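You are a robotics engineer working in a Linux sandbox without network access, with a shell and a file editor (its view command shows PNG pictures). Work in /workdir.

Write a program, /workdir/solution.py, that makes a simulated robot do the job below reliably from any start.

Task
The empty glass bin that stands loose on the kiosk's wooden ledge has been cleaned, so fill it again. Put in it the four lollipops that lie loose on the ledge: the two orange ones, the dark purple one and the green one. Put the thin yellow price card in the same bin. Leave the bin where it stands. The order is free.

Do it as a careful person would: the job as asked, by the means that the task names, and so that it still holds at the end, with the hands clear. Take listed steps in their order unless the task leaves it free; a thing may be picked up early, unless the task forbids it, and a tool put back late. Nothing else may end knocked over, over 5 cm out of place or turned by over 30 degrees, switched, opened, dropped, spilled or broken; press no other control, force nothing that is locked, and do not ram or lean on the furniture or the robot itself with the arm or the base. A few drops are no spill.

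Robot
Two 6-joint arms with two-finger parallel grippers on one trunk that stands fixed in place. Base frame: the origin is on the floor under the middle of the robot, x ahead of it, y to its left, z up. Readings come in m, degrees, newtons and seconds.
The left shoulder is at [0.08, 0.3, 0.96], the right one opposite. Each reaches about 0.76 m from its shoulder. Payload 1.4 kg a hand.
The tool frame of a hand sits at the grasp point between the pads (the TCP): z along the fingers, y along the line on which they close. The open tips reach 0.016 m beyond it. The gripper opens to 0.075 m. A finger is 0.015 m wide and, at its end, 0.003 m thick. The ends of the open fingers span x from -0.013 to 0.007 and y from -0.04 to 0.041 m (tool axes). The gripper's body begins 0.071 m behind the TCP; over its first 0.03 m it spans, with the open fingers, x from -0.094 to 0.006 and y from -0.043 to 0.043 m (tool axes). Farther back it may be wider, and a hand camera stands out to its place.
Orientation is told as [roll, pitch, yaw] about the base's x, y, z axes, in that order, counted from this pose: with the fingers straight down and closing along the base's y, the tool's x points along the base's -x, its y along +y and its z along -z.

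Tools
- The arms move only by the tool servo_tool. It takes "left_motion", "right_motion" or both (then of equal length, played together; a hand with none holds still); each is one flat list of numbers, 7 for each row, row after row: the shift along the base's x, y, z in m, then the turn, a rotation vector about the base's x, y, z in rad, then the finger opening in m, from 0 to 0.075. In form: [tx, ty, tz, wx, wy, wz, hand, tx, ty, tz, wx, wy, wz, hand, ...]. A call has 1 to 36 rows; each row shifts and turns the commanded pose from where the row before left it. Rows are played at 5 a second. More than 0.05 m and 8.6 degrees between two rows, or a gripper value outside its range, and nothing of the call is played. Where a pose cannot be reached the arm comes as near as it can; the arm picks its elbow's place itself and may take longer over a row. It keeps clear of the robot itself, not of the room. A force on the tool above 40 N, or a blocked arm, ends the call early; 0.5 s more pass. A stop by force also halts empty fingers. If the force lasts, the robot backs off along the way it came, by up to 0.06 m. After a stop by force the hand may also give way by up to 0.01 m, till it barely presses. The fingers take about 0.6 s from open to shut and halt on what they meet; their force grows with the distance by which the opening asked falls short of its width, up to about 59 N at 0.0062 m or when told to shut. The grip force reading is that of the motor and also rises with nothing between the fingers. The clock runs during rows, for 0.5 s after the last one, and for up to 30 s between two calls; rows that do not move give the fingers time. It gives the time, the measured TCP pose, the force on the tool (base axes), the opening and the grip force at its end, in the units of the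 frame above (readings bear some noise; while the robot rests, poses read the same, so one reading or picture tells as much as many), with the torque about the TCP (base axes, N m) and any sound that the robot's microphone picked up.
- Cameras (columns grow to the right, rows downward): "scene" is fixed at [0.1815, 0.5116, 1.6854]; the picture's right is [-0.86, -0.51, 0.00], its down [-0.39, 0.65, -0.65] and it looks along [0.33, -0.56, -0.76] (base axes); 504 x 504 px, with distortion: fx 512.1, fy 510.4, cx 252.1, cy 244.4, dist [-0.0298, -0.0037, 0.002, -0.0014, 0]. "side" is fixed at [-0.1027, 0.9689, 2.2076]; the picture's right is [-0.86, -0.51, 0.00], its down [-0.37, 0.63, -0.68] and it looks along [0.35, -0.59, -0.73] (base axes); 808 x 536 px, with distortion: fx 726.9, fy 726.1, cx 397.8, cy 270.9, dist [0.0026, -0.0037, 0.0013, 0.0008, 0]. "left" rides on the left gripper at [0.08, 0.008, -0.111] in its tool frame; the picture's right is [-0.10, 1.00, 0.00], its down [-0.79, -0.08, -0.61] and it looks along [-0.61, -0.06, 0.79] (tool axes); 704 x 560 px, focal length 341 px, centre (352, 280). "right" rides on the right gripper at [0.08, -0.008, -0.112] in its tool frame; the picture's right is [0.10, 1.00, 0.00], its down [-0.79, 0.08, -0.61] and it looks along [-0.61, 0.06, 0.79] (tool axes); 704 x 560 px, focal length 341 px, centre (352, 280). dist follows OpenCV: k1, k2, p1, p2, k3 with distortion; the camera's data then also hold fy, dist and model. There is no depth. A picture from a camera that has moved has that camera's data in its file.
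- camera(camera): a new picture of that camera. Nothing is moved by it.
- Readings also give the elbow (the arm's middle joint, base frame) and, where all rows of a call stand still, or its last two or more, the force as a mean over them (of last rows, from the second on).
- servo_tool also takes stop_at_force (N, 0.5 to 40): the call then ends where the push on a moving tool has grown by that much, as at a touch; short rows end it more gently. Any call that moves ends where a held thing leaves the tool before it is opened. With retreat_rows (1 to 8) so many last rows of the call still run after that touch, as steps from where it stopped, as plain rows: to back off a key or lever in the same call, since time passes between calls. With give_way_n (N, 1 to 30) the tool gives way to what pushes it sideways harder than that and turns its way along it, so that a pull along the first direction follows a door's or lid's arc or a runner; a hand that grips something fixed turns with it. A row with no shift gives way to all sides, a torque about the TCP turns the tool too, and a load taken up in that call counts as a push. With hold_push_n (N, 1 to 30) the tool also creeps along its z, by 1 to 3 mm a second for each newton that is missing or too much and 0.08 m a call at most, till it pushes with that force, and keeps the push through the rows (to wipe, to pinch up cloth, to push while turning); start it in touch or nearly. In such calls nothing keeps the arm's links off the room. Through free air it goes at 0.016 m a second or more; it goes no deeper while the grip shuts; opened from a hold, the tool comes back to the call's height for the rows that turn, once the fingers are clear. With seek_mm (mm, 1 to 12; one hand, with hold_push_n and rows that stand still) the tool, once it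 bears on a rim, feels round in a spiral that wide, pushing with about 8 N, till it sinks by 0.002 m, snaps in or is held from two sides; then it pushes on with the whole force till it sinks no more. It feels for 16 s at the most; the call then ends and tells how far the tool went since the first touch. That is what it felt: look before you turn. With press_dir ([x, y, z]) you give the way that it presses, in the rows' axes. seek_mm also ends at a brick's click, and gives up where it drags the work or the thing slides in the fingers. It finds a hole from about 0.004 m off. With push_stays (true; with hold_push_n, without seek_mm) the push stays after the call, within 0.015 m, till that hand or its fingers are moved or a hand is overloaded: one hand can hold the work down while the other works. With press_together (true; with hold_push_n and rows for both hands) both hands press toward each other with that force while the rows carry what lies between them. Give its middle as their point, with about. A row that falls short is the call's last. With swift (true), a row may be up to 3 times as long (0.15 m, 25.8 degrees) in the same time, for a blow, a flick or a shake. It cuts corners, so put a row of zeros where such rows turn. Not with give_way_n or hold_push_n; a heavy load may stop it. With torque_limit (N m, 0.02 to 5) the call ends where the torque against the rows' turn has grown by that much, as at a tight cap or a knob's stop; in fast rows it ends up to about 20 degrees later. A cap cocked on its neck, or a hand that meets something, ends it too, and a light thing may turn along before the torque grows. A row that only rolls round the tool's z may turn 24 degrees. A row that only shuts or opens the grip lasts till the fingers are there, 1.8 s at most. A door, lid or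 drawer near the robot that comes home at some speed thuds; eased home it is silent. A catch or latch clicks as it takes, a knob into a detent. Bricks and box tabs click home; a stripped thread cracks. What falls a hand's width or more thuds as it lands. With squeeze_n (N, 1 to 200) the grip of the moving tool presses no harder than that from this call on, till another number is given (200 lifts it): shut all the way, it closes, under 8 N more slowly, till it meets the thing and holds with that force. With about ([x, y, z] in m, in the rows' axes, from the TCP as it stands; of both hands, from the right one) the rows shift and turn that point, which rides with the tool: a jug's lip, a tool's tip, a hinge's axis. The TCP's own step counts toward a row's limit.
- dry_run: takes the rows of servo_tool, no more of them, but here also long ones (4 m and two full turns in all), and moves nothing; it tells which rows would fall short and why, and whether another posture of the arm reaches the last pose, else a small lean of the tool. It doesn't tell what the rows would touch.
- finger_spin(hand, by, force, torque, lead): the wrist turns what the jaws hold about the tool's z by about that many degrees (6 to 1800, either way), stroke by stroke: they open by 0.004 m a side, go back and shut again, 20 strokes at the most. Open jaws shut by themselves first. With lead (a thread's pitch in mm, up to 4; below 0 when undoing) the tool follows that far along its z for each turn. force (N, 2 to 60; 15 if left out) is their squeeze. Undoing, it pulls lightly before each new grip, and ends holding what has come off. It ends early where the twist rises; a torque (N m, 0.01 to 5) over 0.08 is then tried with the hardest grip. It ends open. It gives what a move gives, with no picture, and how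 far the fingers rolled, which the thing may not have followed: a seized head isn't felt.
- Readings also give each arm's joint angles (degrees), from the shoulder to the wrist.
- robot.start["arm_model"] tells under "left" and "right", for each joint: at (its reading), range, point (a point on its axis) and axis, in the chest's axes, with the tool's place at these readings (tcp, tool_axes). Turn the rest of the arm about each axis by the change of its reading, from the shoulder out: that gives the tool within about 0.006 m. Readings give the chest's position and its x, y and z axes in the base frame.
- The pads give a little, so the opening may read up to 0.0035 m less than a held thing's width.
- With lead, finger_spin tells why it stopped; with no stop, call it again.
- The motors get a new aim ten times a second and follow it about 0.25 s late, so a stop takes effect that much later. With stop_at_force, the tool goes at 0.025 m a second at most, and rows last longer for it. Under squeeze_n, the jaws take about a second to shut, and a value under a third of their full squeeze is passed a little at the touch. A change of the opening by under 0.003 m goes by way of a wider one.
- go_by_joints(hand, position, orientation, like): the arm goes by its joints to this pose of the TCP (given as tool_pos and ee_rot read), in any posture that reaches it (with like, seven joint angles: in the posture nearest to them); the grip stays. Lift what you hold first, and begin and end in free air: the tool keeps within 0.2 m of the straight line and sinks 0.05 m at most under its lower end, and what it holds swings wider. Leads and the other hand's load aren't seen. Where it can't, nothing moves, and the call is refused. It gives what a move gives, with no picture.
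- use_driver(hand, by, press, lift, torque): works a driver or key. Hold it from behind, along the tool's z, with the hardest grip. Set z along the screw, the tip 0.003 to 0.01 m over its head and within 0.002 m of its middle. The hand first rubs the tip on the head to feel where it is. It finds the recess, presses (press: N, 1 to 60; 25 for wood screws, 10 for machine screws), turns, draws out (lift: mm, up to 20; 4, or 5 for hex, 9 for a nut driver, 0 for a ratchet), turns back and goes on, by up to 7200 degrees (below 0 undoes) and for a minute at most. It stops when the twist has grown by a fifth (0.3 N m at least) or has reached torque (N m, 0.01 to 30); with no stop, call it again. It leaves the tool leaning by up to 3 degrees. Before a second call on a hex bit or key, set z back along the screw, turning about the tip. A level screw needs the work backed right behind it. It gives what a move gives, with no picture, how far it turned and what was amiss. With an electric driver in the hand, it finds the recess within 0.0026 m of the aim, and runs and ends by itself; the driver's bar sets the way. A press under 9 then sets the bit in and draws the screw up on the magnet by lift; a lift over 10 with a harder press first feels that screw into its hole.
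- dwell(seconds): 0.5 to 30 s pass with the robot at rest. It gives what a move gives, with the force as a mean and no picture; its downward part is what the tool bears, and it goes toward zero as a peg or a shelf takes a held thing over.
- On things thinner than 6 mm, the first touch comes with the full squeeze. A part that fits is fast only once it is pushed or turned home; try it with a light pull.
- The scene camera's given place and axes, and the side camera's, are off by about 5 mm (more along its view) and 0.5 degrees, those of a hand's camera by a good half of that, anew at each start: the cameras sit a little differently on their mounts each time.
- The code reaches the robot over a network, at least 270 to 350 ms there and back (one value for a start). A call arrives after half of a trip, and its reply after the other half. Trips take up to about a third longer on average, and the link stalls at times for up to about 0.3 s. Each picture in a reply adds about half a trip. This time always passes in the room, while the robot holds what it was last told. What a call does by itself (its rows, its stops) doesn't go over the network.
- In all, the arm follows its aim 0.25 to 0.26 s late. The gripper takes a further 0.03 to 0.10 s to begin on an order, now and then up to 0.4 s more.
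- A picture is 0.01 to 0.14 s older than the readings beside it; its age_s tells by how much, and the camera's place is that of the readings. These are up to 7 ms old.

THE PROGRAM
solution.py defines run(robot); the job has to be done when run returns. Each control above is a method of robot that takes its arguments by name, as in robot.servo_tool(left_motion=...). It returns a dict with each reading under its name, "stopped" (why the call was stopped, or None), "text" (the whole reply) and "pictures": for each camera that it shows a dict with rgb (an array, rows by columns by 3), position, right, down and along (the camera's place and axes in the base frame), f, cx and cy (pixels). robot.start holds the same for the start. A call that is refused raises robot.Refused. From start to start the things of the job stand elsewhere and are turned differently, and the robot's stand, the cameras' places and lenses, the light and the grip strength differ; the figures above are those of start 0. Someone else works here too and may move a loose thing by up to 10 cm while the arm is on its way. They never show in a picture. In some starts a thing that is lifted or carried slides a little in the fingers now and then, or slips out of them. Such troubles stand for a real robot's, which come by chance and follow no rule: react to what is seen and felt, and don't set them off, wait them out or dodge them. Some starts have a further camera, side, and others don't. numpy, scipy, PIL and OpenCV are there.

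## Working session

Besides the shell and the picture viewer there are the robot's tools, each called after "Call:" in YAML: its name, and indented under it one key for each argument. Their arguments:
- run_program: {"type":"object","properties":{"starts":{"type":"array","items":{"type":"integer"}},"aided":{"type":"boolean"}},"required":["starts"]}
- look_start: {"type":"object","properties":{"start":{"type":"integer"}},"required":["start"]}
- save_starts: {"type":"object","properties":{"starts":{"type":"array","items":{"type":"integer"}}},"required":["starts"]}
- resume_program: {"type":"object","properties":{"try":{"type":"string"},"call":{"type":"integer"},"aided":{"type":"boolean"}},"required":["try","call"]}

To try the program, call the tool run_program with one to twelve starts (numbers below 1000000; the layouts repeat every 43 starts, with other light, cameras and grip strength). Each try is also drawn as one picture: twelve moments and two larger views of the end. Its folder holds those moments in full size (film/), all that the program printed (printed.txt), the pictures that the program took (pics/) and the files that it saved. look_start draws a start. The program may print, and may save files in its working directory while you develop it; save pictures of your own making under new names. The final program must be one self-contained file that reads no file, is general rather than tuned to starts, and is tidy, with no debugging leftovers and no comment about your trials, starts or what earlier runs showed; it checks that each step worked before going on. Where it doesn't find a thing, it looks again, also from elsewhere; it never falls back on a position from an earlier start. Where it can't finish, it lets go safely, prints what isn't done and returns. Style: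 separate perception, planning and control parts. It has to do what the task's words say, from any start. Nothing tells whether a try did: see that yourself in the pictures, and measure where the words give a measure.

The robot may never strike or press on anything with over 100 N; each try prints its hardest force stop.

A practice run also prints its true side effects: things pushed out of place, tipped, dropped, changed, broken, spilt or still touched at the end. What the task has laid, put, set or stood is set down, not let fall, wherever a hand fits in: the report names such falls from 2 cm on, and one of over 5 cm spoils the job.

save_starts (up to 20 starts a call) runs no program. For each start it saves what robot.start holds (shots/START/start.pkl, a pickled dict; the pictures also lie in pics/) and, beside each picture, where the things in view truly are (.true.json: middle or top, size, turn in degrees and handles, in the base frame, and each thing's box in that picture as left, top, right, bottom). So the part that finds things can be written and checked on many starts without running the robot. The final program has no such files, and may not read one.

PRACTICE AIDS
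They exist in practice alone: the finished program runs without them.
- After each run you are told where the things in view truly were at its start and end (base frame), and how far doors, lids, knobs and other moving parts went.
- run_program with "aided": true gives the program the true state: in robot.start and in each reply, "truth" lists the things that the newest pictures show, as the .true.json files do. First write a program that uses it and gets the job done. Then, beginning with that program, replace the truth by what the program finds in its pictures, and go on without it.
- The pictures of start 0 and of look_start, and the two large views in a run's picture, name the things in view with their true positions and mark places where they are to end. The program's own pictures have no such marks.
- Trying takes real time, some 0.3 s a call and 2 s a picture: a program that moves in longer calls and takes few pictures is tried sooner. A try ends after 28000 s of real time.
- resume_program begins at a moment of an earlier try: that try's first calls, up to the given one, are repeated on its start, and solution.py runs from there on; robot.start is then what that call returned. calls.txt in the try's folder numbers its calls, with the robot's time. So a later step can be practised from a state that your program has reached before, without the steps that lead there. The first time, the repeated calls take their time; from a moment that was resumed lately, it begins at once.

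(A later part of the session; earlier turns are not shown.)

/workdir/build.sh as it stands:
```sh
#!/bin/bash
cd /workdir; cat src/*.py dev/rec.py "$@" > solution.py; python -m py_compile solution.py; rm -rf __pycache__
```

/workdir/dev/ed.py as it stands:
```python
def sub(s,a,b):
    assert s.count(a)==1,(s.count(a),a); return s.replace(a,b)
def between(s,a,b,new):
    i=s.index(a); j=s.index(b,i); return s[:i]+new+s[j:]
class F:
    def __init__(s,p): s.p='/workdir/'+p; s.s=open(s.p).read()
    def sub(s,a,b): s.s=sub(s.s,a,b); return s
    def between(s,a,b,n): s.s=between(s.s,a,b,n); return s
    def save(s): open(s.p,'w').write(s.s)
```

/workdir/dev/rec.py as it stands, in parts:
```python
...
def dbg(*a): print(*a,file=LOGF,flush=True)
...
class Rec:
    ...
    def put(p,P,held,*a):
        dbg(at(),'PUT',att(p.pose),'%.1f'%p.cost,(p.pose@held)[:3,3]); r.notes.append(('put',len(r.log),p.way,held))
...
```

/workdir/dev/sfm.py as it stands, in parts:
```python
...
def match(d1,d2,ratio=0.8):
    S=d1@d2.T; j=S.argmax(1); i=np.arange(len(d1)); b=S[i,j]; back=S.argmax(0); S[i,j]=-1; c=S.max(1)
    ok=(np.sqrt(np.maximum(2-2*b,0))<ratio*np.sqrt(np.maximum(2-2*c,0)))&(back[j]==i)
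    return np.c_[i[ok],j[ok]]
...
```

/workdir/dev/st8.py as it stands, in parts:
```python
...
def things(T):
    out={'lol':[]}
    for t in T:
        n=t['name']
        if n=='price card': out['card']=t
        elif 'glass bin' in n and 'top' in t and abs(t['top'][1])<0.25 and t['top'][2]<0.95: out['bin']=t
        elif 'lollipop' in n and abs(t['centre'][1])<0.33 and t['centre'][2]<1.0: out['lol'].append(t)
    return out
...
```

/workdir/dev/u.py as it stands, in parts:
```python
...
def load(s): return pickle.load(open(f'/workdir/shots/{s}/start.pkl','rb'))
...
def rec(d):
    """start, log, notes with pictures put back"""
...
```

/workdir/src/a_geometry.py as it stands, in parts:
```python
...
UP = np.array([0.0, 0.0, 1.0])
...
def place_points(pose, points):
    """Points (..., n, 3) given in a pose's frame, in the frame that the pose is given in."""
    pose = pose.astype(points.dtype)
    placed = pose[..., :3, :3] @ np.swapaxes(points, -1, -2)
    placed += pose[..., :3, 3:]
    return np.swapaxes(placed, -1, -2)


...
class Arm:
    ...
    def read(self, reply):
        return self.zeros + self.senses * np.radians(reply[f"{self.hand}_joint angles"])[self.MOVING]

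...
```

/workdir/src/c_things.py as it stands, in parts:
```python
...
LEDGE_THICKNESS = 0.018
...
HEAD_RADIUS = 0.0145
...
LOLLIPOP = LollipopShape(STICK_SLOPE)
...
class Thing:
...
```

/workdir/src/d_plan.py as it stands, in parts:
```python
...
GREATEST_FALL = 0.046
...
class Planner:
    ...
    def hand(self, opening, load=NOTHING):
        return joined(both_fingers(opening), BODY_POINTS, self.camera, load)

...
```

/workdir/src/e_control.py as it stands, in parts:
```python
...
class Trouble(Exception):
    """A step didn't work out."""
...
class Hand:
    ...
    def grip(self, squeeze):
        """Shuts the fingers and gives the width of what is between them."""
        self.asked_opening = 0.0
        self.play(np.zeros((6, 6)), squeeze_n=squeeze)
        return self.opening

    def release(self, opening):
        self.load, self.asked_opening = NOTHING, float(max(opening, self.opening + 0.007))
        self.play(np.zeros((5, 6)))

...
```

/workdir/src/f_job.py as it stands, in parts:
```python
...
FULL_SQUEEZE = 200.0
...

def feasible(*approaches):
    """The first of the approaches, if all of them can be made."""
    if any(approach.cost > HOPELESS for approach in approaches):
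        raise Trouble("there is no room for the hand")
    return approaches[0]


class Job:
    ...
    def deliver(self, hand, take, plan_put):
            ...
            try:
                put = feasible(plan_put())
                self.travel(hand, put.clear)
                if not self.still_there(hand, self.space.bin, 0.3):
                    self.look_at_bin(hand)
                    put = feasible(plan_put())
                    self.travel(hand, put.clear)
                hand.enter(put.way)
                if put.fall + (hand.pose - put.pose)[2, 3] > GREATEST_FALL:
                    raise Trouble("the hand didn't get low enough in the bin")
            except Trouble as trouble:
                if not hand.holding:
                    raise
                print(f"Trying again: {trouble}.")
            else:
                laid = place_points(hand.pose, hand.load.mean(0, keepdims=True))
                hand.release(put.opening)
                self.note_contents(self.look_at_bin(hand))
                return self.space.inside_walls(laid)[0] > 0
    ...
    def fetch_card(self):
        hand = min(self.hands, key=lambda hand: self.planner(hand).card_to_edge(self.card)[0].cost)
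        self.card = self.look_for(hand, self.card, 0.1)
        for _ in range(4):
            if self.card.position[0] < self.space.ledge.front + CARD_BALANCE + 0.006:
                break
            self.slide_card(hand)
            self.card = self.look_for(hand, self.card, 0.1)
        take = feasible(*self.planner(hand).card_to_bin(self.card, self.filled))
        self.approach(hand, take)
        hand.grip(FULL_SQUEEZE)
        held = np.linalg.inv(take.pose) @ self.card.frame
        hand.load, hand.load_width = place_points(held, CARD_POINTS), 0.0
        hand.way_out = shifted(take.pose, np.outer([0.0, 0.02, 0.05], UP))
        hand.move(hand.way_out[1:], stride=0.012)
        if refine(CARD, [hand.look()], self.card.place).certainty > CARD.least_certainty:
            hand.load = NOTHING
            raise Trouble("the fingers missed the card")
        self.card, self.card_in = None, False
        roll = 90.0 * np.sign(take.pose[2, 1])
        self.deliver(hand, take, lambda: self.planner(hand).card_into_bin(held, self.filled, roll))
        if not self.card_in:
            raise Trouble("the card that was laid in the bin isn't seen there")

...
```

```bash
cd /workdir/dev; python - <<'E'
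from ed import *
f=F('src/f_job.py')
f.sub('''                if put.fall + (hand.pose - put.pose)[2, 3] > GREATEST_FALL:
                    raise Trouble''','''                if put.fall + (hand.pose - put.pose)[2, 3] > GREATEST_FALL:
                    self.filled.append(obstacle_under(place_points(hand.pose, hand.load)))
                    raise Trouble''')
f.sub('''def feasible(*approaches):''','''def obstacle_under(points):
    """Stands in for an unseen thing in the bin, on which the lowest of the points may have come to rest."""
    return Thing(LOLLIPOP, np.append(points[points[:, 2].argmin()] - HEAD_RADIUS * UP, 0.0), 0.0)


def feasible(*approaches):''')
f.sub('''        hand.grip(FULL_SQUEEZE)
        held''','''        if hand.grip(FULL_SQUEEZE) > LEDGE_THICKNESS / 3:
            hand.release(take.opening)
            self.space.ledge.front -= 0.003
            raise Trouble("the fingers pinched the ledge with the card")
        held''')
f.save()
E
cd ..; ./build.sh
```

```text
(no output)
```

Call:
run_program:
  starts: [188,177,181,196,180,184,197,198,200,203,206,194]
  aided: true

```text
start 188: the program ran to its end; ended at 872 s after 323 calls; force stops 0; side effects: none; picture: runs/025_start188/film.png
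truly, at the start (base frame, m): price card middle [0.545, -0.185, 0.931], turned -90.0 degrees; $ 250 glass bin top [0.61, 0.022, 0.934], turned 87.0 degrees; lollipop middle [0.565, 0.148, 0.939], turned -30.0 degrees; lollipop middle [0.584, 0.191, 0.939], turned -15.0 degrees; lollipop middle [0.611, -0.181, 0.939], turned -82.0 degrees; dotted lollipop middle [0.656, 0.251, 0.939], turned 8.0 degrees; taped note middle [0.497, -0.425, 0.878]; key fob middle [0.567, 0.291, 0.936], turned -125.0 degrees; chocolate wafer middle [0.557, -0.287, 0.957], turned -4.0 degrees; blue wafer carton middle [0.59, -0.289, 0.964], turned -94.0 degrees; delivery note middle [0.602, 0.319, 0.93]; brass door key middle [0.608, 0.308, 0.932], turned to -0.0 degrees (shut -35.0, open 100.0); delivery note middle [0.608, 0.326, 0.931]; steel door key middle [0.61, 0.317, 0.934], turned to 0.0 degrees (shut -35.0, open 100.0); sealed wafer carton middle [0.582, -0.399, 0.958], turned -94.0 degrees; mobile phone middle [0.6, 0.378, 0.935], turned -91.0 degrees
truly, at the end (base frame, m): price card middle [0.607, 0.037, 0.963], turned -10.0 degrees; $ 250 glass bin top [0.61, 0.022, 0.934], turned 87.0 degrees; lollipop middle [0.636, 0.029, 0.943], turned 36.0 degrees; lollipop middle [0.61, -0.008, 0.943], turned -4.0 degrees; lollipop middle [0.638, 0.041, 0.946], turned -26.0 degrees; dotted lollipop middle [0.62, 0.033, 0.949], turned 8.0 degrees; wrapped toffee middle [0.556, -0.397, 1.038], turned 75.0 degrees; taped note middle [0.497, -0.425, 0.878]; wrapped toffee middle [0.565, -0.447, 1.038], turned -41.0 degrees; wrapped toffee middle [0.554, -0.484, 1.038], turned 56.0 degrees; wrapped toffee middle [0.558, -0.47, 1.07], turned -59.0 degrees; wrapped toffee middle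 [0.559, -0.473, 1.054], turned -46.0 degrees; wrapped toffee middle [0.576, -0.393, 1.055], turned -20.0 degrees; wrapped toffee middle [0.58, -0.417, 1.052], turned 170.0 degrees; wrapped bonbon middle [0.55, -0.426, 1.166], turned 101.0 degrees; wrapped toffee middle [0.574, -0.455, 1.054], turned 134.0 degrees
truly, parts that move: brass door key turns from -35 (shut) to 100 (open) degrees: -0 at the start, -0 to -0 on the way, -0 at the end; steel door key turns from -35 (shut) to 100 (open) degrees: 0 at the start, 0 to 0 on the way, 0 at the end
The lollipops and the card are in the bin.

start 177: the program ran to its end; ended at 859 s after 330 calls; force stops 0; side effects: price card was let fall 3 cm into its place; picture: runs/025_start177/film.png
truly, at the start (base frame, m): price card middle [0.545, -0.185, 0.931], turned -90.0 degrees; $ 250 glass bin top [0.588, 0.003, 0.934], turned -5.0 degrees; lollipop middle [0.565, 0.148, 0.939], turned -30.0 degrees; lollipop middle [0.584, 0.191, 0.939], turned -15.0 degrees; lollipop middle [0.611, -0.191, 0.939], turned -79.0 degrees; dotted lollipop middle [0.659, 0.209, 0.938], turned -17.0 degrees; taped note middle [0.497, -0.425, 0.878]; key fob middle [0.567, 0.291, 0.936], turned -125.0 degrees; chocolate wafer middle [0.557, -0.287, 0.957], turned -4.0 degrees; delivery note middle [0.602, 0.319, 0.93]; blue wafer carton middle [0.59, -0.289, 0.964], turned -94.0 degrees; brass door key middle [0.608, 0.308, 0.932], turned to -0.0 degrees (shut -35.0, open 100.0); delivery note middle [0.608, 0.326, 0.931]; steel door key middle [0.61, 0.317, 0.934], turned to 0.0 degrees (shut -35.0, open 100.0); sealed wafer carton middle [0.582, -0.399, 0.958], turned -94.0 degrees; mobile phone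 middle [0.6, 0.378, 0.935], turned -91.0 degrees
truly, at the end (base frame, m): price card middle [0.59, 0.005, 0.963], turned -8.0 degrees; $ 250 glass bin top [0.588, 0.003, 0.934], turned -5.0 degrees; lollipop middle [0.618, -0.023, 0.943], turned -108.0 degrees; lollipop middle [0.589, -0.033, 0.945], turned -59.0 degrees; lollipop middle [0.612, -0.022, 0.946], turned -66.0 degrees; dotted lollipop middle [0.612, 0.009, 0.956], turned -102.0 degrees; wrapped toffee middle [0.556, -0.397, 1.038], turned 75.0 degrees; taped note middle [0.497, -0.425, 0.878]; wrapped toffee middle [0.565, -0.447, 1.038], turned -41.0 degrees; wrapped toffee middle [0.554, -0.484, 1.038], turned 56.0 degrees; wrapped toffee middle [0.558, -0.47, 1.07], turned -59.0 degrees; wrapped toffee middle [0.559, -0.473, 1.054], turned -46.0 degrees; wrapped toffee middle [0.58, -0.417, 1.052], turned 170.0 degrees; wrapped bonbon middle [0.55, -0.426, 1.166], turned 101.0 degrees; wrapped toffee middle [0.574, -0.455, 1.054], turned 134.0 degrees; wrapped bonbon middle [0.546, -0.389, 1.192], turned -95.0 degrees
truly, parts that move: brass door key turns from -35 (shut) to 100 (open) degrees: -0 at the start, -0 to -0 on the way, -0 at the end; steel door key turns from -35 (shut) to 100 (open) degrees: 0 at the start, 0 to 0 on the way, 0 at the end
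The lollipops and the card are in the bin.

start 181: the program ran to its end; ended at 905 s after 349 calls; force stops 0; side effects: none; picture: runs/025_start181/film.png
truly, at the start (base frame, m): price card middle [0.581, -0.191, 0.931], turned 164.0 degrees; $ 250 glass bin top [0.58, 0.013, 0.934], turned -105.0 degrees; lollipop middle [0.565, 0.148, 0.939], turned -30.0 degrees; lollipop middle [0.584, 0.191, 0.939], turned -15.0 degrees; lollipop middle [0.667, -0.132, 0.939], turned -88.0 degrees; dotted lollipop middle [0.661, 0.2, 0.938], turned 0.0 degrees; taped note middle [0.497, -0.425, 0.878]; key fob middle [0.567, 0.291, 0.936], turned -125.0 degrees; chocolate wafer middle [0.557, -0.287, 0.957], turned -4.0 degrees; blue wafer carton middle [0.59, -0.289, 0.964], turned -94.0 degrees; delivery note middle [0.602, 0.319, 0.93]; brass door key middle [0.608, 0.308, 0.932], turned to -0.0 degrees (shut -35.0, open 100.0); delivery note middle [0.608, 0.326, 0.931]; steel door key middle [0.61, 0.317, 0.934], turned to 0.0 degrees (shut -35.0, open 100.0); sealed wafer carton middle [0.582, -0.399, 0.958], turned -94.0 degrees; mobile phone middle [0.6, 0.378, 0.935], turned -91.0 degrees
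truly, at the end (base frame, m): price card middle [0.603, 0.014, 0.957], turned 174.0 degrees; $ 250 glass bin top [0.58, 0.013, 0.934], turned -105.0 degrees; lollipop middle [0.6, 0.004, 0.943], turned 20.0 degrees; lollipop middle [0.613, 0.023, 0.945], turned -35.0 degrees; lollipop middle [0.574, 0.025, 0.95], turned -57.0 degrees; dotted lollipop middle [0.583, 0.012, 0.947], turned -10.0 degrees; wrapped toffee middle [0.556, -0.397, 1.038], turned 75.0 degrees; taped note middle [0.497, -0.425, 0.878]; wrapped toffee middle [0.554, -0.484, 1.038], turned 56.0 degrees; wrapped toffee middle [0.565, -0.447, 1.038], turned -41.0 degrees; wrapped toffee middle [0.558, -0.47, 1.07], turned -59.0 degrees; wrapped toffee middle [0.559, -0.473, 1.054], turned -46.0 degrees; wrapped bonbon middle [0.55, -0.426, 1.166], turned 101.0 degrees; wrapped toffee middle [0.574, -0.455, 1.054], turned 134.0 degrees; wrapped bonbon middle [0.546, -0.389, 1.192], turned -95.0 degrees; chocolate wafer middle [0.557, -0.287, 0.957], turned -4.0 degrees
truly, parts that move: brass door key turns from -35 (shut) to 100 (open) degrees: -0 at the start, -0 to -0 on the way, -0 at the end; steel door key turns from -35 (shut) to 100 (open) degrees: 0 at the start, 0 to 0 on the way, 0 at the end
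The lollipops and the card are in the bin.

start 196: the program ran to its end; ended at 843 s after 319 calls; force stops 0; side effects: none; picture: runs/025_start196/film.png
truly, at the start (base frame, m): price card middle [0.495, -0.235, 0.931], turned -90.0 degrees; $ 250 glass bin top [0.515, -0.035, 0.934], turned -90.0 degrees; lollipop middle [0.515, 0.098, 0.939], turned -30.0 degrees; lollipop middle [0.534, 0.141, 0.939], turned -15.0 degrees; lollipop middle [0.573, -0.162, 0.939], turned -100.0 degrees; dotted lollipop middle [0.611, 0.15, 0.938], turned 0.0 degrees; chocolate wafer middle [0.507, -0.337, 0.941], turned -4.0 degrees; chocolate wafer middle [0.507, -0.337, 0.957], turned -4.0 degrees; key fob middle [0.517, 0.241, 0.936], turned -125.0 degrees; taped note middle [0.447, -0.475, 0.878]; mobile phone middle [0.55, 0.328, 0.935], turned -91.0 degrees; delivery note middle [0.552, 0.269, 0.93]; blue wafer carton middle [0.54, -0.339, 0.964], turned -94.0 degrees; delivery note middle [0.558, 0.276, 0.931]; brass door key middle [0.558, 0.258, 0.932], turned to -0.0 degrees (shut -35.0, open 100.0); steel door key middle [0.56, 0.267, 0.934], turned to 0.0 degrees (shut -35.0, open 100.0)
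truly, at the end (base frame, m): price card middle [0.528, -0.037, 0.963], turned -97.0 degrees; $ 250 glass bin top [0.515, -0.035, 0.934], turned -90.0 degrees; lollipop middle [0.531, -0.053, 0.943], turned 29.0 degrees; lollipop middle [0.508, -0.047, 0.946], turned 7.0 degrees; lollipop middle [0.532, -0.035, 0.948], turned -37.0 degrees; dotted lollipop middle [0.559, -0.039, 0.943], turned -51.0 degrees; wrapped toffee middle [0.506, -0.447, 1.038], turned 75.0 degrees; wrapped mint middle [0.506, 0.471, 1.021], turned 165.0 degrees; wrapped mint middle [0.496, 0.492, 1.039], turned 93.0 degrees; chocolate wafer middle [0.507, -0.337, 0.957], turned -4.0 degrees; wrapped mint middle [0.506, 0.482, 1.032], turned -127.0 degrees; chocolate wafer middle [0.507, -0.337, 0.941], turned -4.0 degrees; wrapped mint middle [0.496, 0.511, 1.028], turned 89.0 degrees; chew packet middle [0.535, 0.411, 1.02], turned 1.0 degrees; wrapped mint middle [0.496, 0.492, 0.961], turned 93.0 degrees; lollipop middle [0.528, 0.501, 1.114], turned 48.0 degrees
truly, parts that move: brass door key turns from -35 (shut) to 100 (open) degrees: -0 at the start, -0 to -0 on the way, -0 at the end; steel door key turns from -35 (shut) to 100 (open) degrees: 0 at the start, 0 to 0 on the way, 0 at the end
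The lollipops and the card are in the bin.

start 180: the program ran to its end; ended at 893 s after 349 calls; force stops 0; side effects: price card was let fall 2 cm into its place; picture: runs/025_start180/film.png
truly, at the start (base frame, m): price card middle [0.592, -0.166, 0.931], turned 86.0 degrees; $ 250 glass bin top [0.634, -0.002, 0.934], turned 72.0 degrees; lollipop middle [0.615, 0.148, 0.939], turned -30.0 degrees; lollipop middle [0.634, 0.191, 0.939], turned -15.0 degrees; lollipop middle [0.685, -0.19, 0.939], turned -74.0 degrees; dotted lollipop middle [0.683, 0.232, 0.939], turned 16.0 degrees; taped note middle [0.547, -0.425, 0.878]; chocolate wafer middle [0.607, -0.287, 0.941], turned -4.0 degrees; key fob middle [0.617, 0.291, 0.936], turned -125.0 degrees; chocolate wafer middle [0.607, -0.287, 0.957], turned -4.0 degrees; delivery note middle [0.652, 0.319, 0.93]; blue wafer carton middle [0.64, -0.289, 0.964], turned -94.0 degrees; brass door key middle [0.658, 0.308, 0.932], turned to -0.0 degrees (shut -35.0, open 100.0); delivery note middle [0.658, 0.326, 0.931]; sealed wafer carton middle [0.632, -0.399, 0.958], turned -94.0 degrees; steel door key middle [0.66, 0.317, 0.934], turned to 0.0 degrees (shut -35.0, open 100.0)
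truly, at the end (base frame, m): price card middle [0.633, 0.004, 0.959], turned 167.0 degrees; $ 250 glass bin top [0.634, -0.002, 0.934], turned 71.0 degrees; lollipop middle [0.668, -0.027, 0.943], turned 30.0 degrees; lollipop middle [0.647, 0.006, 0.943], turned 16.0 degrees; lollipop middle [0.671, 0.024, 0.946], turned -26.0 degrees; dotted lollipop middle [0.679, 0.005, 0.943], turned 26.0 degrees; taped note middle [0.547, -0.425, 0.878]; wrapped toffee middle [0.606, -0.397, 1.038], turned 75.0 degrees; wrapped toffee middle [0.604, -0.484, 1.038], turned 56.0 degrees; wrapped toffee middle [0.608, -0.47, 1.07], turned -59.0 degrees; wrapped toffee middle [0.615, -0.447, 1.038], turned -41.0 degrees; wrapped toffee middle [0.609, -0.473, 1.054], turned -46.0 degrees; wrapped toffee middle [0.626, -0.393, 1.055], turned -20.0 degrees; wrapped bonbon middle [0.6, -0.426, 1.166], turned 101.0 degrees; wrapped bonbon middle [0.596, -0.389, 1.192], turned -95.0 degrees; wrapped toffee middle [0.63, -0.417, 1.052], turned 170.0 degrees
truly, parts that move: brass door key turns from -35 (shut) to 100 (open) degrees: -0 at the start, -0 to -0 on the way, -0 at the end; steel door key turns from -35 (shut) to 100 (open) degrees: 0 at the start, 0 to 0 on the way, 0 at the end
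The lollipops and the card are in the bin.

start 184: the program ran to its end; ended at 916 s after 345 calls; force stops 0; side effects: none; picture: runs/025_start184/film.png
truly, at the start (base frame, m): price card middle [0.612, -0.146, 0.931], turned 11.0 degrees; $ 250 glass bin top [0.615, 0.065, 0.934], turned -90.0 degrees; lollipop middle [0.615, 0.198, 0.939], turned -30.0 degrees; lollipop middle [0.634, 0.241, 0.939], turned -15.0 degrees; lollipop middle [0.626, -0.04, 0.939], turned 160.0 degrees; dotted lollipop middle [0.726, 0.221, 0.939], turned 96.0 degrees; taped note middle [0.547, -0.375, 0.878]; key fob middle [0.617, 0.341, 0.936], turned -125.0 degrees; chocolate wafer middle [0.607, -0.237, 0.957], turned -4.0 degrees; sealed wafer carton middle [0.632, -0.349, 0.958], turned -94.0 degrees; wrapped toffee middle [0.606, -0.347, 1.038], turned 75.0 degrees; blue wafer carton middle [0.64, -0.239, 0.964], turned -94.0 degrees; delivery note middle [0.652, 0.369, 0.93]; brass door key middle [0.658, 0.358, 0.932], turned to -0.0 degrees (shut -35.0, open 100.0); steel door key middle [0.66, 0.367, 0.934], turned to 0.0 degrees (shut -35.0, open 100.0); delivery note middle [0.658, 0.376, 0.931]
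truly, at the end (base frame, m): price card middle [0.637, 0.079, 0.962], turned 90.0 degrees; $ 250 glass bin top [0.615, 0.065, 0.934], turned -90.0 degrees; lollipop middle [0.636, 0.054, 0.943], turned 25.0 degrees; lollipop middle [0.619, 0.057, 0.947], turned -10.0 degrees; lollipop middle [0.604, 0.059, 0.958], turned -158.0 degrees; dotted lollipop middle [0.617, 0.057, 0.958], turned 142.0 degrees; taped note middle [0.547, -0.375, 0.878]; wrapped toffee middle [0.606, -0.347, 1.038], turned 75.0 degrees; wrapped toffee middle [0.604, -0.434, 1.038], turned 56.0 degrees; wrapped toffee middle [0.608, -0.42, 1.07], turned -59.0 degrees; wrapped toffee middle [0.609, -0.423, 1.054], turned -46.0 degrees; wrapped toffee middle [0.615, -0.397, 1.038], turned -41.0 degrees; wrapped bonbon middle [0.6, -0.376, 1.166], turned 101.0 degrees; wrapped toffee middle [0.624, -0.405, 1.054], turned 134.0 degrees; wrapped toffee middle [0.626, -0.343, 1.055], turned -20.0 degrees; wrapped toffee middle [0.63, -0.367, 1.052], turned 170.0 degrees
truly, parts that move: brass door key turns from -35 (shut) to 100 (open) degrees: -0 at the start, -0 to -0 on the way, -0 at the end; steel door key turns from -35 (shut) to 100 (open) degrees: 0 at the start, 0 to 0 on the way, 0 at the end
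The lollipops and the card are in the bin.

start 197: the program ran to its end; ended at 928 s after 354 calls; force stops 0; side effects: none; picture: runs/025_start197/film.png
truly, at the start (base frame, m): price card middle [0.595, -0.235, 0.931], turned -90.0 degrees; $ 250 glass bin top [0.613, -0.018, 0.934], turned 91.0 degrees; lollipop middle [0.615, 0.098, 0.939], turned -30.0 degrees; lollipop middle [0.634, 0.141, 0.939], turned -15.0 degrees; lollipop middle [0.637, -0.161, 0.939], turned 173.0 degrees; dotted lollipop middle [0.704, 0.159, 0.938], turned -3.0 degrees; chocolate wafer middle [0.607, -0.337, 0.957], turned -4.0 degrees; taped note middle [0.547, -0.475, 0.878]; key fob middle [0.617, 0.241, 0.936], turned -125.0 degrees; mobile phone middle [0.65, 0.328, 0.935], turned -91.0 degrees; blue wafer carton middle [0.64, -0.339, 0.964], turned -94.0 degrees; delivery note middle [0.652, 0.269, 0.93]; delivery note middle [0.658, 0.276, 0.931]; brass door key middle [0.658, 0.258, 0.932], turned to -0.0 degrees (shut -35.0, open 100.0); steel door key middle [0.66, 0.267, 0.934], turned to 0.0 degrees (shut -35.0, open 100.0); wrapped mint middle [0.606, 0.471, 0.943], turned 165.0 degrees
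truly, at the end (base frame, m): price card middle [0.615, 0.007, 0.952], turned 1.0 degrees; $ 250 glass bin top [0.613, -0.018, 0.934], turned 92.0 degrees; lollipop middle [0.649, -0.007, 0.943], turned 40.0 degrees; lollipop middle [0.629, -0.061, 0.943], turned -10.0 degrees; lollipop middle [0.632, -0.01, 0.948], turned 158.0 degrees; dotted lollipop middle [0.622, -0.007, 0.943], turned 30.0 degrees; wrapped mint middle [0.596, 0.492, 1.039], turned 93.0 degrees; taped note middle [0.547, -0.475, 0.878]; wrapped mint middle [0.606, 0.471, 1.021], turned 165.0 degrees; wrapped toffee middle [0.606, -0.447, 1.038], turned 75.0 degrees; wrapped mint middle [0.606, 0.482, 1.032], turned -127.0 degrees; wrapped mint middle [0.596, 0.511, 1.028], turned 89.0 degrees; chocolate wafer middle [0.607, -0.337, 0.957], turned -4.0 degrees; wrapped mint middle [0.596, 0.492, 0.961], turned 93.0 degrees; lollipop middle [0.628, 0.501, 1.114], turned 48.0 degrees; wrapped mint middle [0.602, 0.519, 1.017], turned 63.0 degrees
truly, parts that move: brass door key turns from -35 (shut) to 100 (open) degrees: -0 at the start, -0 to -0 on the way, -0 at the end; steel door key turns from -35 (shut) to 100 (open) degrees: 0 at the start, 0 to 0 on the way, 0 at the end
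The lollipops and the card are in the bin.

start 198: the program ran to its end; ended at 874 s after 327 calls; force stops 0; side effects: none; picture: runs/025_start198/film.png
truly, at the start (base frame, m): price card middle [0.59, -0.125, 0.931], turned -96.0 degrees; $ 250 glass bin top [0.615, 0.065, 0.934], turned -90.0 degrees; lollipop middle [0.615, 0.198, 0.939], turned -30.0 degrees; lollipop middle [0.634, 0.241, 0.939], turned -15.0 degrees; lollipop middle [0.657, -0.037, 0.939], turned 13.0 degrees; dotted lollipop middle [0.722, 0.147, 0.939], turned -69.0 degrees; taped note middle [0.547, -0.375, 0.878]; key fob middle [0.617, 0.341, 0.936], turned -125.0 degrees; chocolate wafer middle [0.607, -0.237, 0.957], turned -4.0 degrees; sealed wafer carton middle [0.632, -0.349, 0.958], turned -94.0 degrees; wrapped toffee middle [0.606, -0.347, 1.038], turned 75.0 degrees; blue wafer carton middle [0.64, -0.239, 0.964], turned -94.0 degrees; delivery note middle [0.652, 0.369, 0.93]; brass door key middle [0.658, 0.358, 0.932], turned to -0.0 degrees (shut -35.0, open 100.0); steel door key middle [0.66, 0.367, 0.934], turned to 0.0 degrees (shut -35.0, open 100.0); delivery note middle [0.658, 0.376, 0.931]
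truly, at the end (base frame, m): price card middle [0.617, 0.067, 0.972], turned -20.0 degrees; $ 250 glass bin top [0.615, 0.065, 0.934], turned -90.0 degrees; lollipop middle [0.633, 0.063, 0.943], turned 36.0 degrees; lollipop middle [0.601, 0.089, 0.943], turned 12.0 degrees; lollipop middle [0.644, 0.096, 0.944], turned -19.0 degrees; dotted lollipop middle [0.636, 0.062, 0.947], turned -16.0 degrees; taped note middle [0.547, -0.375, 0.878]; wrapped toffee middle [0.604, -0.434, 1.038], turned 56.0 degrees; wrapped toffee middle [0.606, -0.347, 1.038], turned 75.0 degrees; wrapped toffee middle [0.608, -0.42, 1.07], turned -59.0 degrees; wrapped toffee middle [0.609, -0.423, 1.054], turned -46.0 degrees; wrapped toffee middle [0.615, -0.397, 1.038], turned -41.0 degrees; wrapped bonbon middle [0.6, -0.376, 1.166], turned 101.0 degrees; wrapped toffee middle [0.624, -0.405, 1.054], turned 134.0 degrees; wrapped toffee middle [0.626, -0.343, 1.055], turned -20.0 degrees; wrapped toffee middle [0.63, -0.367, 1.052], turned 170.0 degrees
truly, parts that move: brass door key turns from -35 (shut) to 100 (open) degrees: -0 at the start, -0 to -0 on the way, -0 at the end; steel door key turns from -35 (shut) to 100 (open) degrees: 0 at the start, 0 to 0 on the way, 0 at the end
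Setback: the card that was laid in the bin isn't seen there.
The lollipops and the card are in the bin.

start 200: the program ran to its end; ended at 874 s after 338 calls; force stops 0; side effects: price card was let fall 2 cm into its place; picture: runs/025_start200/film.png
truly, at the start (base frame, m): price card middle [0.586, -0.216, 0.931], turned 83.0 degrees; $ 250 glass bin top [0.654, -0.054, 0.934], turned 89.0 degrees; lollipop middle [0.615, 0.098, 0.939], turned -30.0 degrees; lollipop middle [0.634, 0.141, 0.939], turned -15.0 degrees; lollipop middle [0.676, -0.184, 0.939], turned -84.0 degrees; dotted lollipop middle [0.71, 0.146, 0.938], turned -9.0 degrees; chocolate wafer middle [0.607, -0.337, 0.941], turned -4.0 degrees; chocolate wafer middle [0.607, -0.337, 0.957], turned -4.0 degrees; taped note middle [0.547, -0.475, 0.878]; key fob middle [0.617, 0.241, 0.936], turned -125.0 degrees; mobile phone middle [0.65, 0.328, 0.935], turned -91.0 degrees; blue wafer carton middle [0.64, -0.339, 0.964], turned -94.0 degrees; delivery note middle [0.652, 0.269, 0.93]; delivery note middle [0.658, 0.276, 0.931]; brass door key middle [0.658, 0.258, 0.932], turned to -0.0 degrees (shut -35.0, open 100.0); steel door key middle [0.66, 0.267, 0.934], turned to 0.0 degrees (shut -35.0, open 100.0)
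truly, at the end (base frame, m): price card middle [0.646, -0.024, 0.958], turned 179.0 degrees; $ 250 glass bin top [0.654, -0.054, 0.934], turned 89.0 degrees; lollipop middle [0.674, -0.061, 0.943], turned -42.0 degrees; lollipop middle [0.652, -0.063, 0.943], turned -28.0 degrees; lollipop middle [0.721, -0.049, 0.943], turned -82.0 degrees; dotted lollipop middle [0.676, -0.094, 0.943], turned -17.0 degrees; taped note middle [0.547, -0.475, 0.878]; wrapped toffee middle [0.606, -0.447, 1.038], turned 75.0 degrees; wrapped mint middle [0.596, 0.492, 1.039], turned 93.0 degrees; wrapped mint middle [0.606, 0.471, 1.021], turned 165.0 degrees; chocolate wafer middle [0.607, -0.337, 0.957], turned -4.0 degrees; wrapped mint middle [0.606, 0.482, 1.032], turned -127.0 degrees; wrapped mint middle [0.596, 0.511, 1.028], turned 89.0 degrees; chocolate wafer middle [0.607, -0.337, 0.941], turned -4.0 degrees; wrapped mint middle [0.596, 0.492, 0.961], turned 93.0 degrees; lollipop middle [0.628, 0.501, 1.114], turned 48.0 degrees
truly, parts that move: brass door key turns from -35 (shut) to 100 (open) degrees: -0 at the start, -0 to -0 on the way, -0 at the end; steel door key turns from -35 (shut) to 100 (open) degrees: 0 at the start, 0 to 0 on the way, 0 at the end
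The lollipops and the card are in the bin.

start 203: the program ran to its end; ended at 953 s after 367 calls; force stops 0; side effects: dotted lollipop was let fall 2 cm into its place; picture: runs/025_start203/film.png
truly, at the start (base frame, m): price card middle [0.598, -0.177, 0.931], turned -178.0 degrees; $ 250 glass bin top [0.628, 0.008, 0.934], turned -93.0 degrees; lollipop middle [0.615, 0.148, 0.939], turned -30.0 degrees; lollipop middle [0.634, 0.191, 0.939], turned -15.0 degrees; lollipop middle [0.641, -0.096, 0.939], turned 18.0 degrees; dotted lollipop middle [0.707, 0.147, 0.938], turned 12.0 degrees; taped note middle [0.547, -0.425, 0.878]; chocolate wafer middle [0.607, -0.287, 0.941], turned -4.0 degrees; key fob middle [0.617, 0.291, 0.936], turned -125.0 degrees; chocolate wafer middle [0.607, -0.287, 0.957], turned -4.0 degrees; blue wafer carton middle [0.64, -0.289, 0.964], turned -94.0 degrees; delivery note middle [0.652, 0.319, 0.93]; sealed wafer carton middle [0.632, -0.399, 0.958], turned -94.0 degrees; brass door key middle [0.658, 0.308, 0.932], turned to -0.0 degrees (shut -35.0, open 100.0); delivery note middle [0.658, 0.326, 0.931]; steel door key middle [0.66, 0.317, 0.934], turned to 0.0 degrees (shut -35.0, open 100.0)
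truly, at the end (base frame, m): price card middle [0.651, -0.007, 0.954], turned 174.0 degrees; $ 250 glass bin top [0.628, 0.008, 0.934], turned -93.0 degrees; lollipop middle [0.653, 0.02, 0.943], turned 36.0 degrees; lollipop middle [0.629, -0.021, 0.943], turned 4.0 degrees; lollipop middle [0.649, 0.049, 0.943], turned 4.0 degrees; dotted lollipop middle [0.62, 0.023, 0.943], turned 23.0 degrees; taped note middle [0.547, -0.425, 0.878]; wrapped toffee middle [0.606, -0.397, 1.038], turned 75.0 degrees; wrapped toffee middle [0.604, -0.484, 1.038], turned 56.0 degrees; wrapped toffee middle [0.615, -0.447, 1.038], turned -41.0 degrees; wrapped toffee middle [0.608, -0.47, 1.07], turned -59.0 degrees; wrapped toffee middle [0.609, -0.473, 1.054], turned -46.0 degrees; wrapped bonbon middle [0.6, -0.426, 1.166], turned 101.0 degrees; chocolate wafer middle [0.607, -0.287, 0.957], turned -4.0 degrees; wrapped bonbon middle [0.596, -0.389, 1.192], turned -95.0 degrees; wrapped toffee middle [0.63, -0.417, 1.052], turned 170.0 degrees
truly, parts that move: brass door key turns from -35 (shut) to 100 (open) degrees: -0 at the start, -0 to -0 on the way, -0 at the end; steel door key turns from -35 (shut) to 100 (open) degrees: 0 at the start, 0 to 0 on the way, 0 at the end
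The lollipops and the card are in the bin.

start 206: the program ran to its end; ended at 829 s after 325 calls; force stops 0; side effects: dotted lollipop was let fall 3 cm into its place; picture: runs/025_start206/film.png
truly, at the start (base frame, m): price card middle [0.595, -0.235, 0.931], turned -90.0 degrees; $ 250 glass bin top [0.642, -0.067, 0.934], turned -97.0 degrees; lollipop middle [0.615, 0.098, 0.939], turned -30.0 degrees; lollipop middle [0.634, 0.141, 0.939], turned -15.0 degrees; lollipop middle [0.66, -0.202, 0.939], turned -90.0 degrees; dotted lollipop middle [0.711, 0.15, 0.938], turned 0.0 degrees; chocolate wafer middle [0.607, -0.337, 0.941], turned -4.0 degrees; chocolate wafer middle [0.607, -0.337, 0.957], turned -4.0 degrees; taped note middle [0.547, -0.475, 0.878]; key fob middle [0.617, 0.241, 0.936], turned -125.0 degrees; blue wafer carton middle [0.64, -0.339, 0.964], turned -94.0 degrees; mobile phone middle [0.65, 0.328, 0.935], turned -91.0 degrees; delivery note middle [0.652, 0.269, 0.93]; delivery note middle [0.658, 0.276, 0.931]; brass door key middle [0.658, 0.258, 0.932], turned to -0.0 degrees (shut -35.0, open 100.0); steel door key middle [0.66, 0.267, 0.934], turned to 0.0 degrees (shut -35.0, open 100.0)
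truly, at the end (base frame, m): price card middle [0.649, -0.036, 0.96], turned -6.0 degrees; $ 250 glass bin top [0.644, -0.065, 0.934], turned -96.0 degrees; lollipop middle [0.66, -0.065, 0.943], turned -35.0 degrees; lollipop middle [0.632, -0.088, 0.943], turned -37.0 degrees; lollipop middle [0.697, -0.081, 0.945], turned -72.0 degrees; dotted lollipop middle [0.673, -0.098, 0.943], turned -35.0 degrees; taped note middle [0.547, -0.475, 0.878]; wrapped toffee middle [0.606, -0.447, 1.038], turned 75.0 degrees; wrapped mint middle [0.596, 0.492, 1.039], turned 93.0 degrees; chocolate wafer middle [0.607, -0.337, 0.957], turned -4.0 degrees; wrapped mint middle [0.606, 0.471, 1.021], turned 165.0 degrees; chocolate wafer middle [0.607, -0.337, 0.941], turned -4.0 degrees; wrapped mint middle [0.606, 0.482, 1.032], turned -127.0 degrees; wrapped mint middle [0.596, 0.511, 1.028], turned 89.0 degrees; wrapped mint middle [0.596, 0.492, 0.961], turned 93.0 degrees; lollipop middle [0.628, 0.501, 1.114], turned 48.0 degrees
truly, parts that move: brass door key turns from -35 (shut) to 100 (open) degrees: -0 at the start, -0 to -0 on the way, -0 at the end; steel door key turns from -35 (shut) to 100 (open) degrees: 0 at the start, 0 to 0 on the way, 0 at the end
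The lollipops and the card are in the bin.

start 194: the program ran to its end; ended at 920 s after 349 calls; force stops 0; side effects: none; picture: runs/025_start194/film.png
truly, at the start (base frame, m): price card middle [0.624, -0.138, 0.931], turned 178.0 degrees; $ 250 glass bin top [0.641, 0.045, 0.934], turned 176.0 degrees; lollipop middle [0.615, 0.198, 0.939], turned -30.0 degrees; lollipop middle [0.634, 0.241, 0.939], turned -15.0 degrees; lollipop middle [0.643, -0.068, 0.939], turned -2.0 degrees; dotted lollipop middle [0.708, 0.211, 0.939], turned 43.0 degrees; taped note middle [0.547, -0.375, 0.878]; key fob middle [0.617, 0.341, 0.936], turned -125.0 degrees; chocolate wafer middle [0.607, -0.237, 0.957], turned -4.0 degrees; sealed wafer carton middle [0.632, -0.349, 0.958], turned -94.0 degrees; wrapped toffee middle [0.606, -0.347, 1.038], turned 75.0 degrees; blue wafer carton middle [0.64, -0.239, 0.964], turned -94.0 degrees; delivery note middle [0.652, 0.369, 0.93]; brass door key middle [0.658, 0.358, 0.932], turned to -0.0 degrees (shut -35.0, open 100.0); steel door key middle [0.66, 0.367, 0.934], turned to 0.0 degrees (shut -35.0, open 100.0); delivery note middle [0.658, 0.376, 0.931]
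truly, at the end (base frame, m): price card middle [0.655, 0.05, 0.963], turned -107.0 degrees; $ 250 glass bin top [0.641, 0.045, 0.934], turned 176.0 degrees; lollipop middle [0.662, 0.02, 0.943], turned -68.0 degrees; lollipop middle [0.633, 0.029, 0.943], turned -71.0 degrees; lollipop middle [0.637, 0.032, 0.948], turned -14.0 degrees; dotted lollipop middle [0.625, 0.036, 0.956], turned 64.0 degrees; taped note middle [0.547, -0.375, 0.878]; wrapped toffee middle [0.606, -0.347, 1.038], turned 75.0 degrees; wrapped toffee middle [0.604, -0.434, 1.038], turned 56.0 degrees; wrapped toffee middle [0.608, -0.42, 1.07], turned -59.0 degrees; wrapped toffee middle [0.609, -0.423, 1.054], turned -46.0 degrees; wrapped toffee middle [0.615, -0.397, 1.038], turned -41.0 degrees; wrapped toffee middle [0.624, -0.405, 1.054], turned 134.0 degrees; wrapped bonbon middle [0.6, -0.376, 1.166], turned 101.0 degrees; wrapped toffee middle [0.626, -0.343, 1.055], turned -20.0 degrees; wrapped toffee middle [0.63, -0.367, 1.052], turned 170.0 degrees
truly, parts that move: brass door key turns from -35 (shut) to 100 (open) degrees: -0 at the start, -0 to -0 on the way, -0 at the end; steel door key turns from -35 (shut) to 100 (open) degrees: 0 at the start, 0 to 0 on the way, 0 at the end
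The lollipops and the card are in the bin.
```

```bash
cd /workdir; cp -r src /tmp/src_025; for s in 177 180 200 203 206 198; do echo == $s; grep -E 'PUT|PRINT|STOPPED|tight|release|contents' runs/025_start$s/dbg.txt | cut -c1-150 | tail -16; done
```

```text
== 177
[c128 p36] contents ['0.90'] 1 True
[c145 p39] PUT -32/37/-19 5.8 [0.572 0.016 0.961]
[c156 p40] release left 0.0367
[c163 p42] contents ['0.81', '0.71'] 2 True
[c181 p45] PUT -17/41/-1 6.9 [0.585 0.025 0.955]
[c191 p46] release left 0.0358
[c198 p48] contents ['0.85', '0.80', '0.78'] 3 True
[c214 p51] PUT -54/40/35 7.2 [0.607 0.047 0.963]
[c224 p52] release left 0.0357
[c231 p54] contents ['0.78', '0.71', '0.70', '0.70'] 4 True
[c268 p60] PUT 67/65/-50 3.6 [0.585 0.03  0.984]
[c278 p63] PUT 68/63/-54 3.6 [0.578 0.012 0.985]
[c284 p63] release right 0.0222
[c291 p65] contents [] 4 True
[c329 p77] contents [] 4 True
[c330 p77] PRINT The lollipops and the card are in the bin.
== 180
[c152 p40] PUT -31/42/-9 6.6 [0.599 0.008 0.965]
[c160 p40] release left 0.0363
[c168 p42] contents ['0.77', '0.75'] 2 False
[c188 p45] PUT -29/47/-7 8.5 [ 0.616 -0.001  0.953]
[c197 p46] release left 0.0366
[c204 p48] contents ['0.78', '0.72', '0.67'] 3 False
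[c223 p51] PUT 4/62/9 9.3 [0.631 0.028 0.969]
[c233 p54] PUT 23/55/7 9.9 [0.622 0.028 0.972]
[c241 p54] release right 0.0374
[c248 p56] contents ['0.77', '0.76', '0.72', '0.64'] 4 False
[c286 p62] PUT 23/55/50 2.8 [0.624 0.006 0.981]
[c296 p65] PUT 23/56/50 2.9 [0.623 0.008 0.982]
[c303 p65] release right 0.0221
[c310 p67] contents ['0.70', '0.60'] 4 True
[c348 p79] contents ['0.61', '0.57'] 4 True
[c349 p79] PRINT The lollipops and the card are in the bin.
== 200
[c125 p34] contents ['0.87'] 1 False
[c142 p37] PUT 11/46/9 10.5 [ 0.619 -0.057  0.977]
[c150 p38] release right 0.0365
[c157 p40] contents ['0.88', '0.88'] 2 False
[c187 p46] PUT 21/52/50 8.5 [ 0.675 -0.027  0.953]
[c197 p47] release right 0.0364
[c204 p49] contents ['0.85', '0.82', '0.80'] 3 False
[c222 p52] PUT -24/61/-11 12.4 [ 0.633 -0.075  0.975]
[c233 p55] PUT -24/61/-12 12.8 [ 0.634 -0.077  0.974]
[c240 p55] release left 0.0357
[c247 p57] contents ['0.89', '0.79', '0.72', '0.71'] 4 False
[c285 p63] PUT 28/54/50 2.6 [ 0.648 -0.043  0.979]
[c292 p64] release right 0.0223
[c299 p66] contents ['0.67', '0.67', '0.50'] 4 True
[c337 p78] contents ['0.68', '0.48', '0.43'] 4 True
[c338 p78] PRINT The lollipops and the card are in the bin.
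== 203
[c114 p32] release left 0.0368
[c121 p34] contents ['0.76'] 1 False
[c149 p40] PUT -32/44/-21 7.4 [ 0.593 -0.01   0.965]
[c158 p41] release left 0.036
[c165 p43] contents ['0.83', '0.78'] 2 False
[c181 p46] PUT 31/46/24 7.1 [0.596 0.03  0.966]
[c188 p47] release right 0.0365
[c195 p49] contents ['0.86', '0.83', '0.74'] 3 False
[c229 p55] PUT -14/44/-7 8.5 [0.593 0.008 0.972]
[c239 p56] release left 0.0357
[c246 p58] contents ['0.84', '0.79', '0.63', '0.62'] 4 False
[c312 p67] PUT 27/46/50 1.7 [0.63  0.007 0.976]
[c321 p68] release right 0.0224
[c328 p70] contents ['0.67', '0.55'] 4 True
[c366 p82] contents ['0.54', '0.42'] 4 True
[c367 p82] PRINT The lollipops and the card are in the bin.
== 206
[c125 p34] contents ['0.91'] 1 False
[c142 p37] PUT 9/46/10 10.2 [ 0.609 -0.064  0.975]
[c149 p38] release right 0.0357
[c156 p40] contents ['0.91', '0.89'] 2 False
[c172 p43] PUT 13/50/48 6.5 [ 0.665 -0.041  0.954]
[c181 p44] release right 0.037
[c188 p46] contents ['0.90', '0.89', '0.85'] 3 False
[c206 p49] PUT -24/62/-3 13.8 [ 0.633 -0.073  0.977]
[c216 p52] PUT -23/62/-3 14.1 [ 0.63  -0.071  0.981]
[c222 p52] release left 0.0364
[c229 p54] contents ['0.66', '0.63', '0.62', '0.62'] 4 False
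[c268 p60] PUT 34/50/50 1.4 [ 0.651 -0.048  0.974]
[c278 p61] release right 0.0223
[c285 p63] contents ['0.83', '0.66'] 4 True
[c324 p75] contents ['0.63', '0.51'] 4 True
[c325 p75] PRINT The lollipops and the card are in the bin.
== 198
[c146 p38] release left 0.0358
[c153 p40] contents ['0.76', '0.72'] 2 True
[c170 p43] PUT 23/56/13 9.5 [0.599 0.094 0.969]
[c180 p46] PUT 23/56/14 9.5 [0.598 0.095 0.969]
[c188 p46] release right 0.0362
[c195 p48] contents ['0.78', '0.71', '0.63'] 3 True
[c212 p51] PUT 16/46/10 8.0 [0.597 0.087 0.957]
[c222 p52] release left 0.0363
[c229 p54] contents ['0.77', '0.74', '0.65', '0.59'] 3 True
[c265 p60] PUT 39/63/50 3.4 [0.613 0.079 0.983]
[c275 p63] PUT 35/61/50 3.3 [0.611 0.078 0.983]
[c281 p63] release right 0.022
[c288 p65] contents ['0.60', '0.59', '0.54', '0.51'] 4 False
[c288 p65] PRINT Setback: the card that was laid in the bin isn't seen there.
[c326 p77] contents ['0.49'] 4 True
[c327 p77] PRINT The lollipops and the card are in the bin.
```

View /workdir/runs/025_start198/film.png

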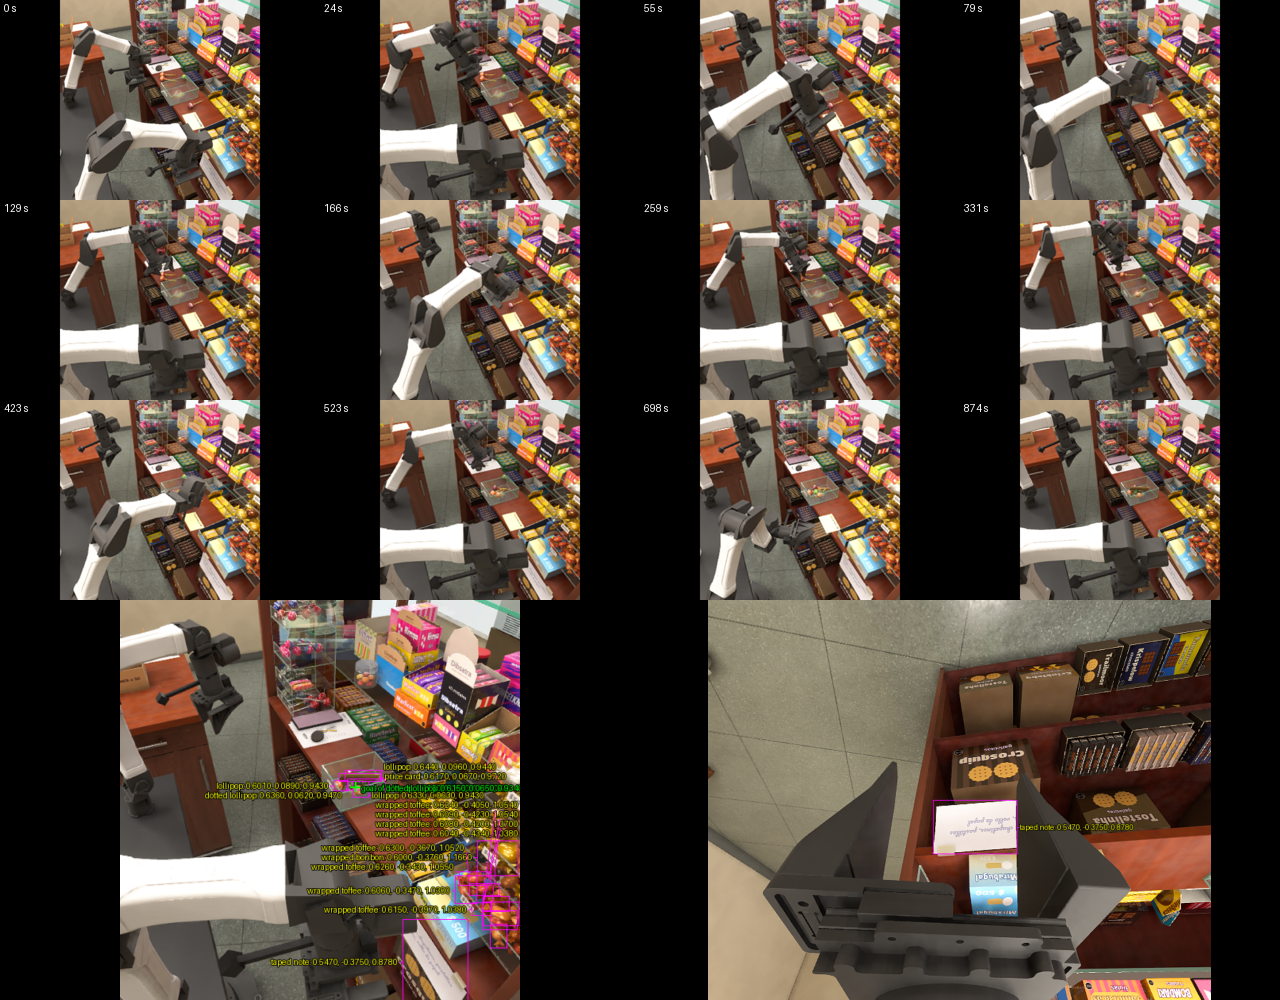

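```bash
cd /workdir/dev; cat > t22.py <<'E'
from st8 import *
import glob,os
for d in sorted(os.path.basename(x) for p in sys.argv[1:] for x in glob.glob(f'/workdir/runs/{p}*')):
    st,log,notes=pickle.load(open(f'/workdir/runs/{d}/rec.pkl','rb'))
    L=open(f'/workdir/runs/{d}/dbg.txt').read().split('\n')
    out=[]
    for l in L:
        m=re.match(r'\[c(\d+) p\d+\] release (\w+) ([\d.]+)',l)
        if not m: continue
        c=int(m[1]); A,B,C=[things(log[k][2].get('truth',[])) for k in (c-2,c-1,c+2)]
        if float(m[3])<0.03:
            if 'card' in A and 'card' in C: a,b,e=A['card'],B['card'],C['card']; out.append('CARD z %d>%d>%d h %d>%d low %d'%(*[1e3*(t['centre'][2]-.93) for t in(a,b,e)],1e3*a['size'][2],1e3*e['size'][2],1e3*(a['centre'][2]-.93-a['size'][2]/2)))
        elif len(A['lol'])==len(C['lol']):
            za,zc=[sorted(1e3*(t['centre'][2]-.93) for t in X['lol']) for X in (A,C)]
            out.append('%d'%(sum(za)-sum(zc)))
    print(d,*out)
E
OMP_NUM_THREADS=1 python t22.py 025 024; python - <<'E'
import pickle
st,log,notes=pickle.load(open('/workdir/runs/025_start177/rec.pkl','rb'))
print([t for t in log[282][2]['truth'] if t['name']=='price card'])
E
```

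```text
024_start134 3 4 2 -16 0 CARD z 57>47>31 h 1>1 low 57
024_start135 5 24 11 3 CARD z 39>25>25 h 1>1 low 39
024_start138 4 2 6 -1 0 CARD z 61>56>43 h 1>1 low 61
024_start145 5 13 2 7 CARD z -929>-929>-929 h 1>1 low -929
024_start147 4 15 8 12 CARD z 61>49>30 h 1>1 low 61
024_start151 9 17 23 26 CARD z 47>40>28 h 1>1 low 47
024_start153 3 9 17 2 0 CARD z 62>33>33 h 1>1 low 62
024_start154 8 4 7 -4 CARD z 38>26>26 h 1>1 low 38
024_start155 8 9 0 18 6 CARD z 44>28>28 h 1>1 low 44
024_start160 4 16 15 24 CARD z 49>43>33 h 1>1 low 49
024_start162 4 8 12 8 CARD z 49>42>26 h 1>1 low 49
024_start163 2 14 12 28 CARD z 40>28>28 h 1>1 low 40
025_start177 9 3 2 -1 CARD z 66>62>32 h 1>1 low 66
025_start180 6 10 28 15 CARD z 51>28>28 h 1>1 low 51
025_start181 3 4 5 2 CARD z 44>38>26 h 1>1 low 44
025_start184 5 13 4 7 CARD z 44>36>31 h 1>1 low 44
025_start188 4 6 2 5 CARD z 54>47>32 h 1>1 low 54
025_start194 7 15 17 15 CARD z 50>41>32 h 1>1 low 50
025_start196 4 3 3 4 CARD z 58>42>32 h 1>1 low 58
025_start197 10 24 17 1 CARD z 40>21>21 h 1>1 low 40
025_start198 7 12 10 7 CARD z 56>51>41 h 1>1 low 56
025_start200 5 15 15 19 CARD z 47>27>27 h 1>1 low 47
025_start203 4 18 16 16 CARD z 50>46>23 h 1>1 low 50
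025_start206 2 15 16 29 CARD z 42>29>29 h 1>1 low 42
[{'name': 'price card', 'centre': [0.586, 0.009, 0.997], 'size': [0.1, 0.07, 0.001], 'yaw': -14.0, 'tilt': 43, 'foot_top_z': [0.958, 1.037]}]
```

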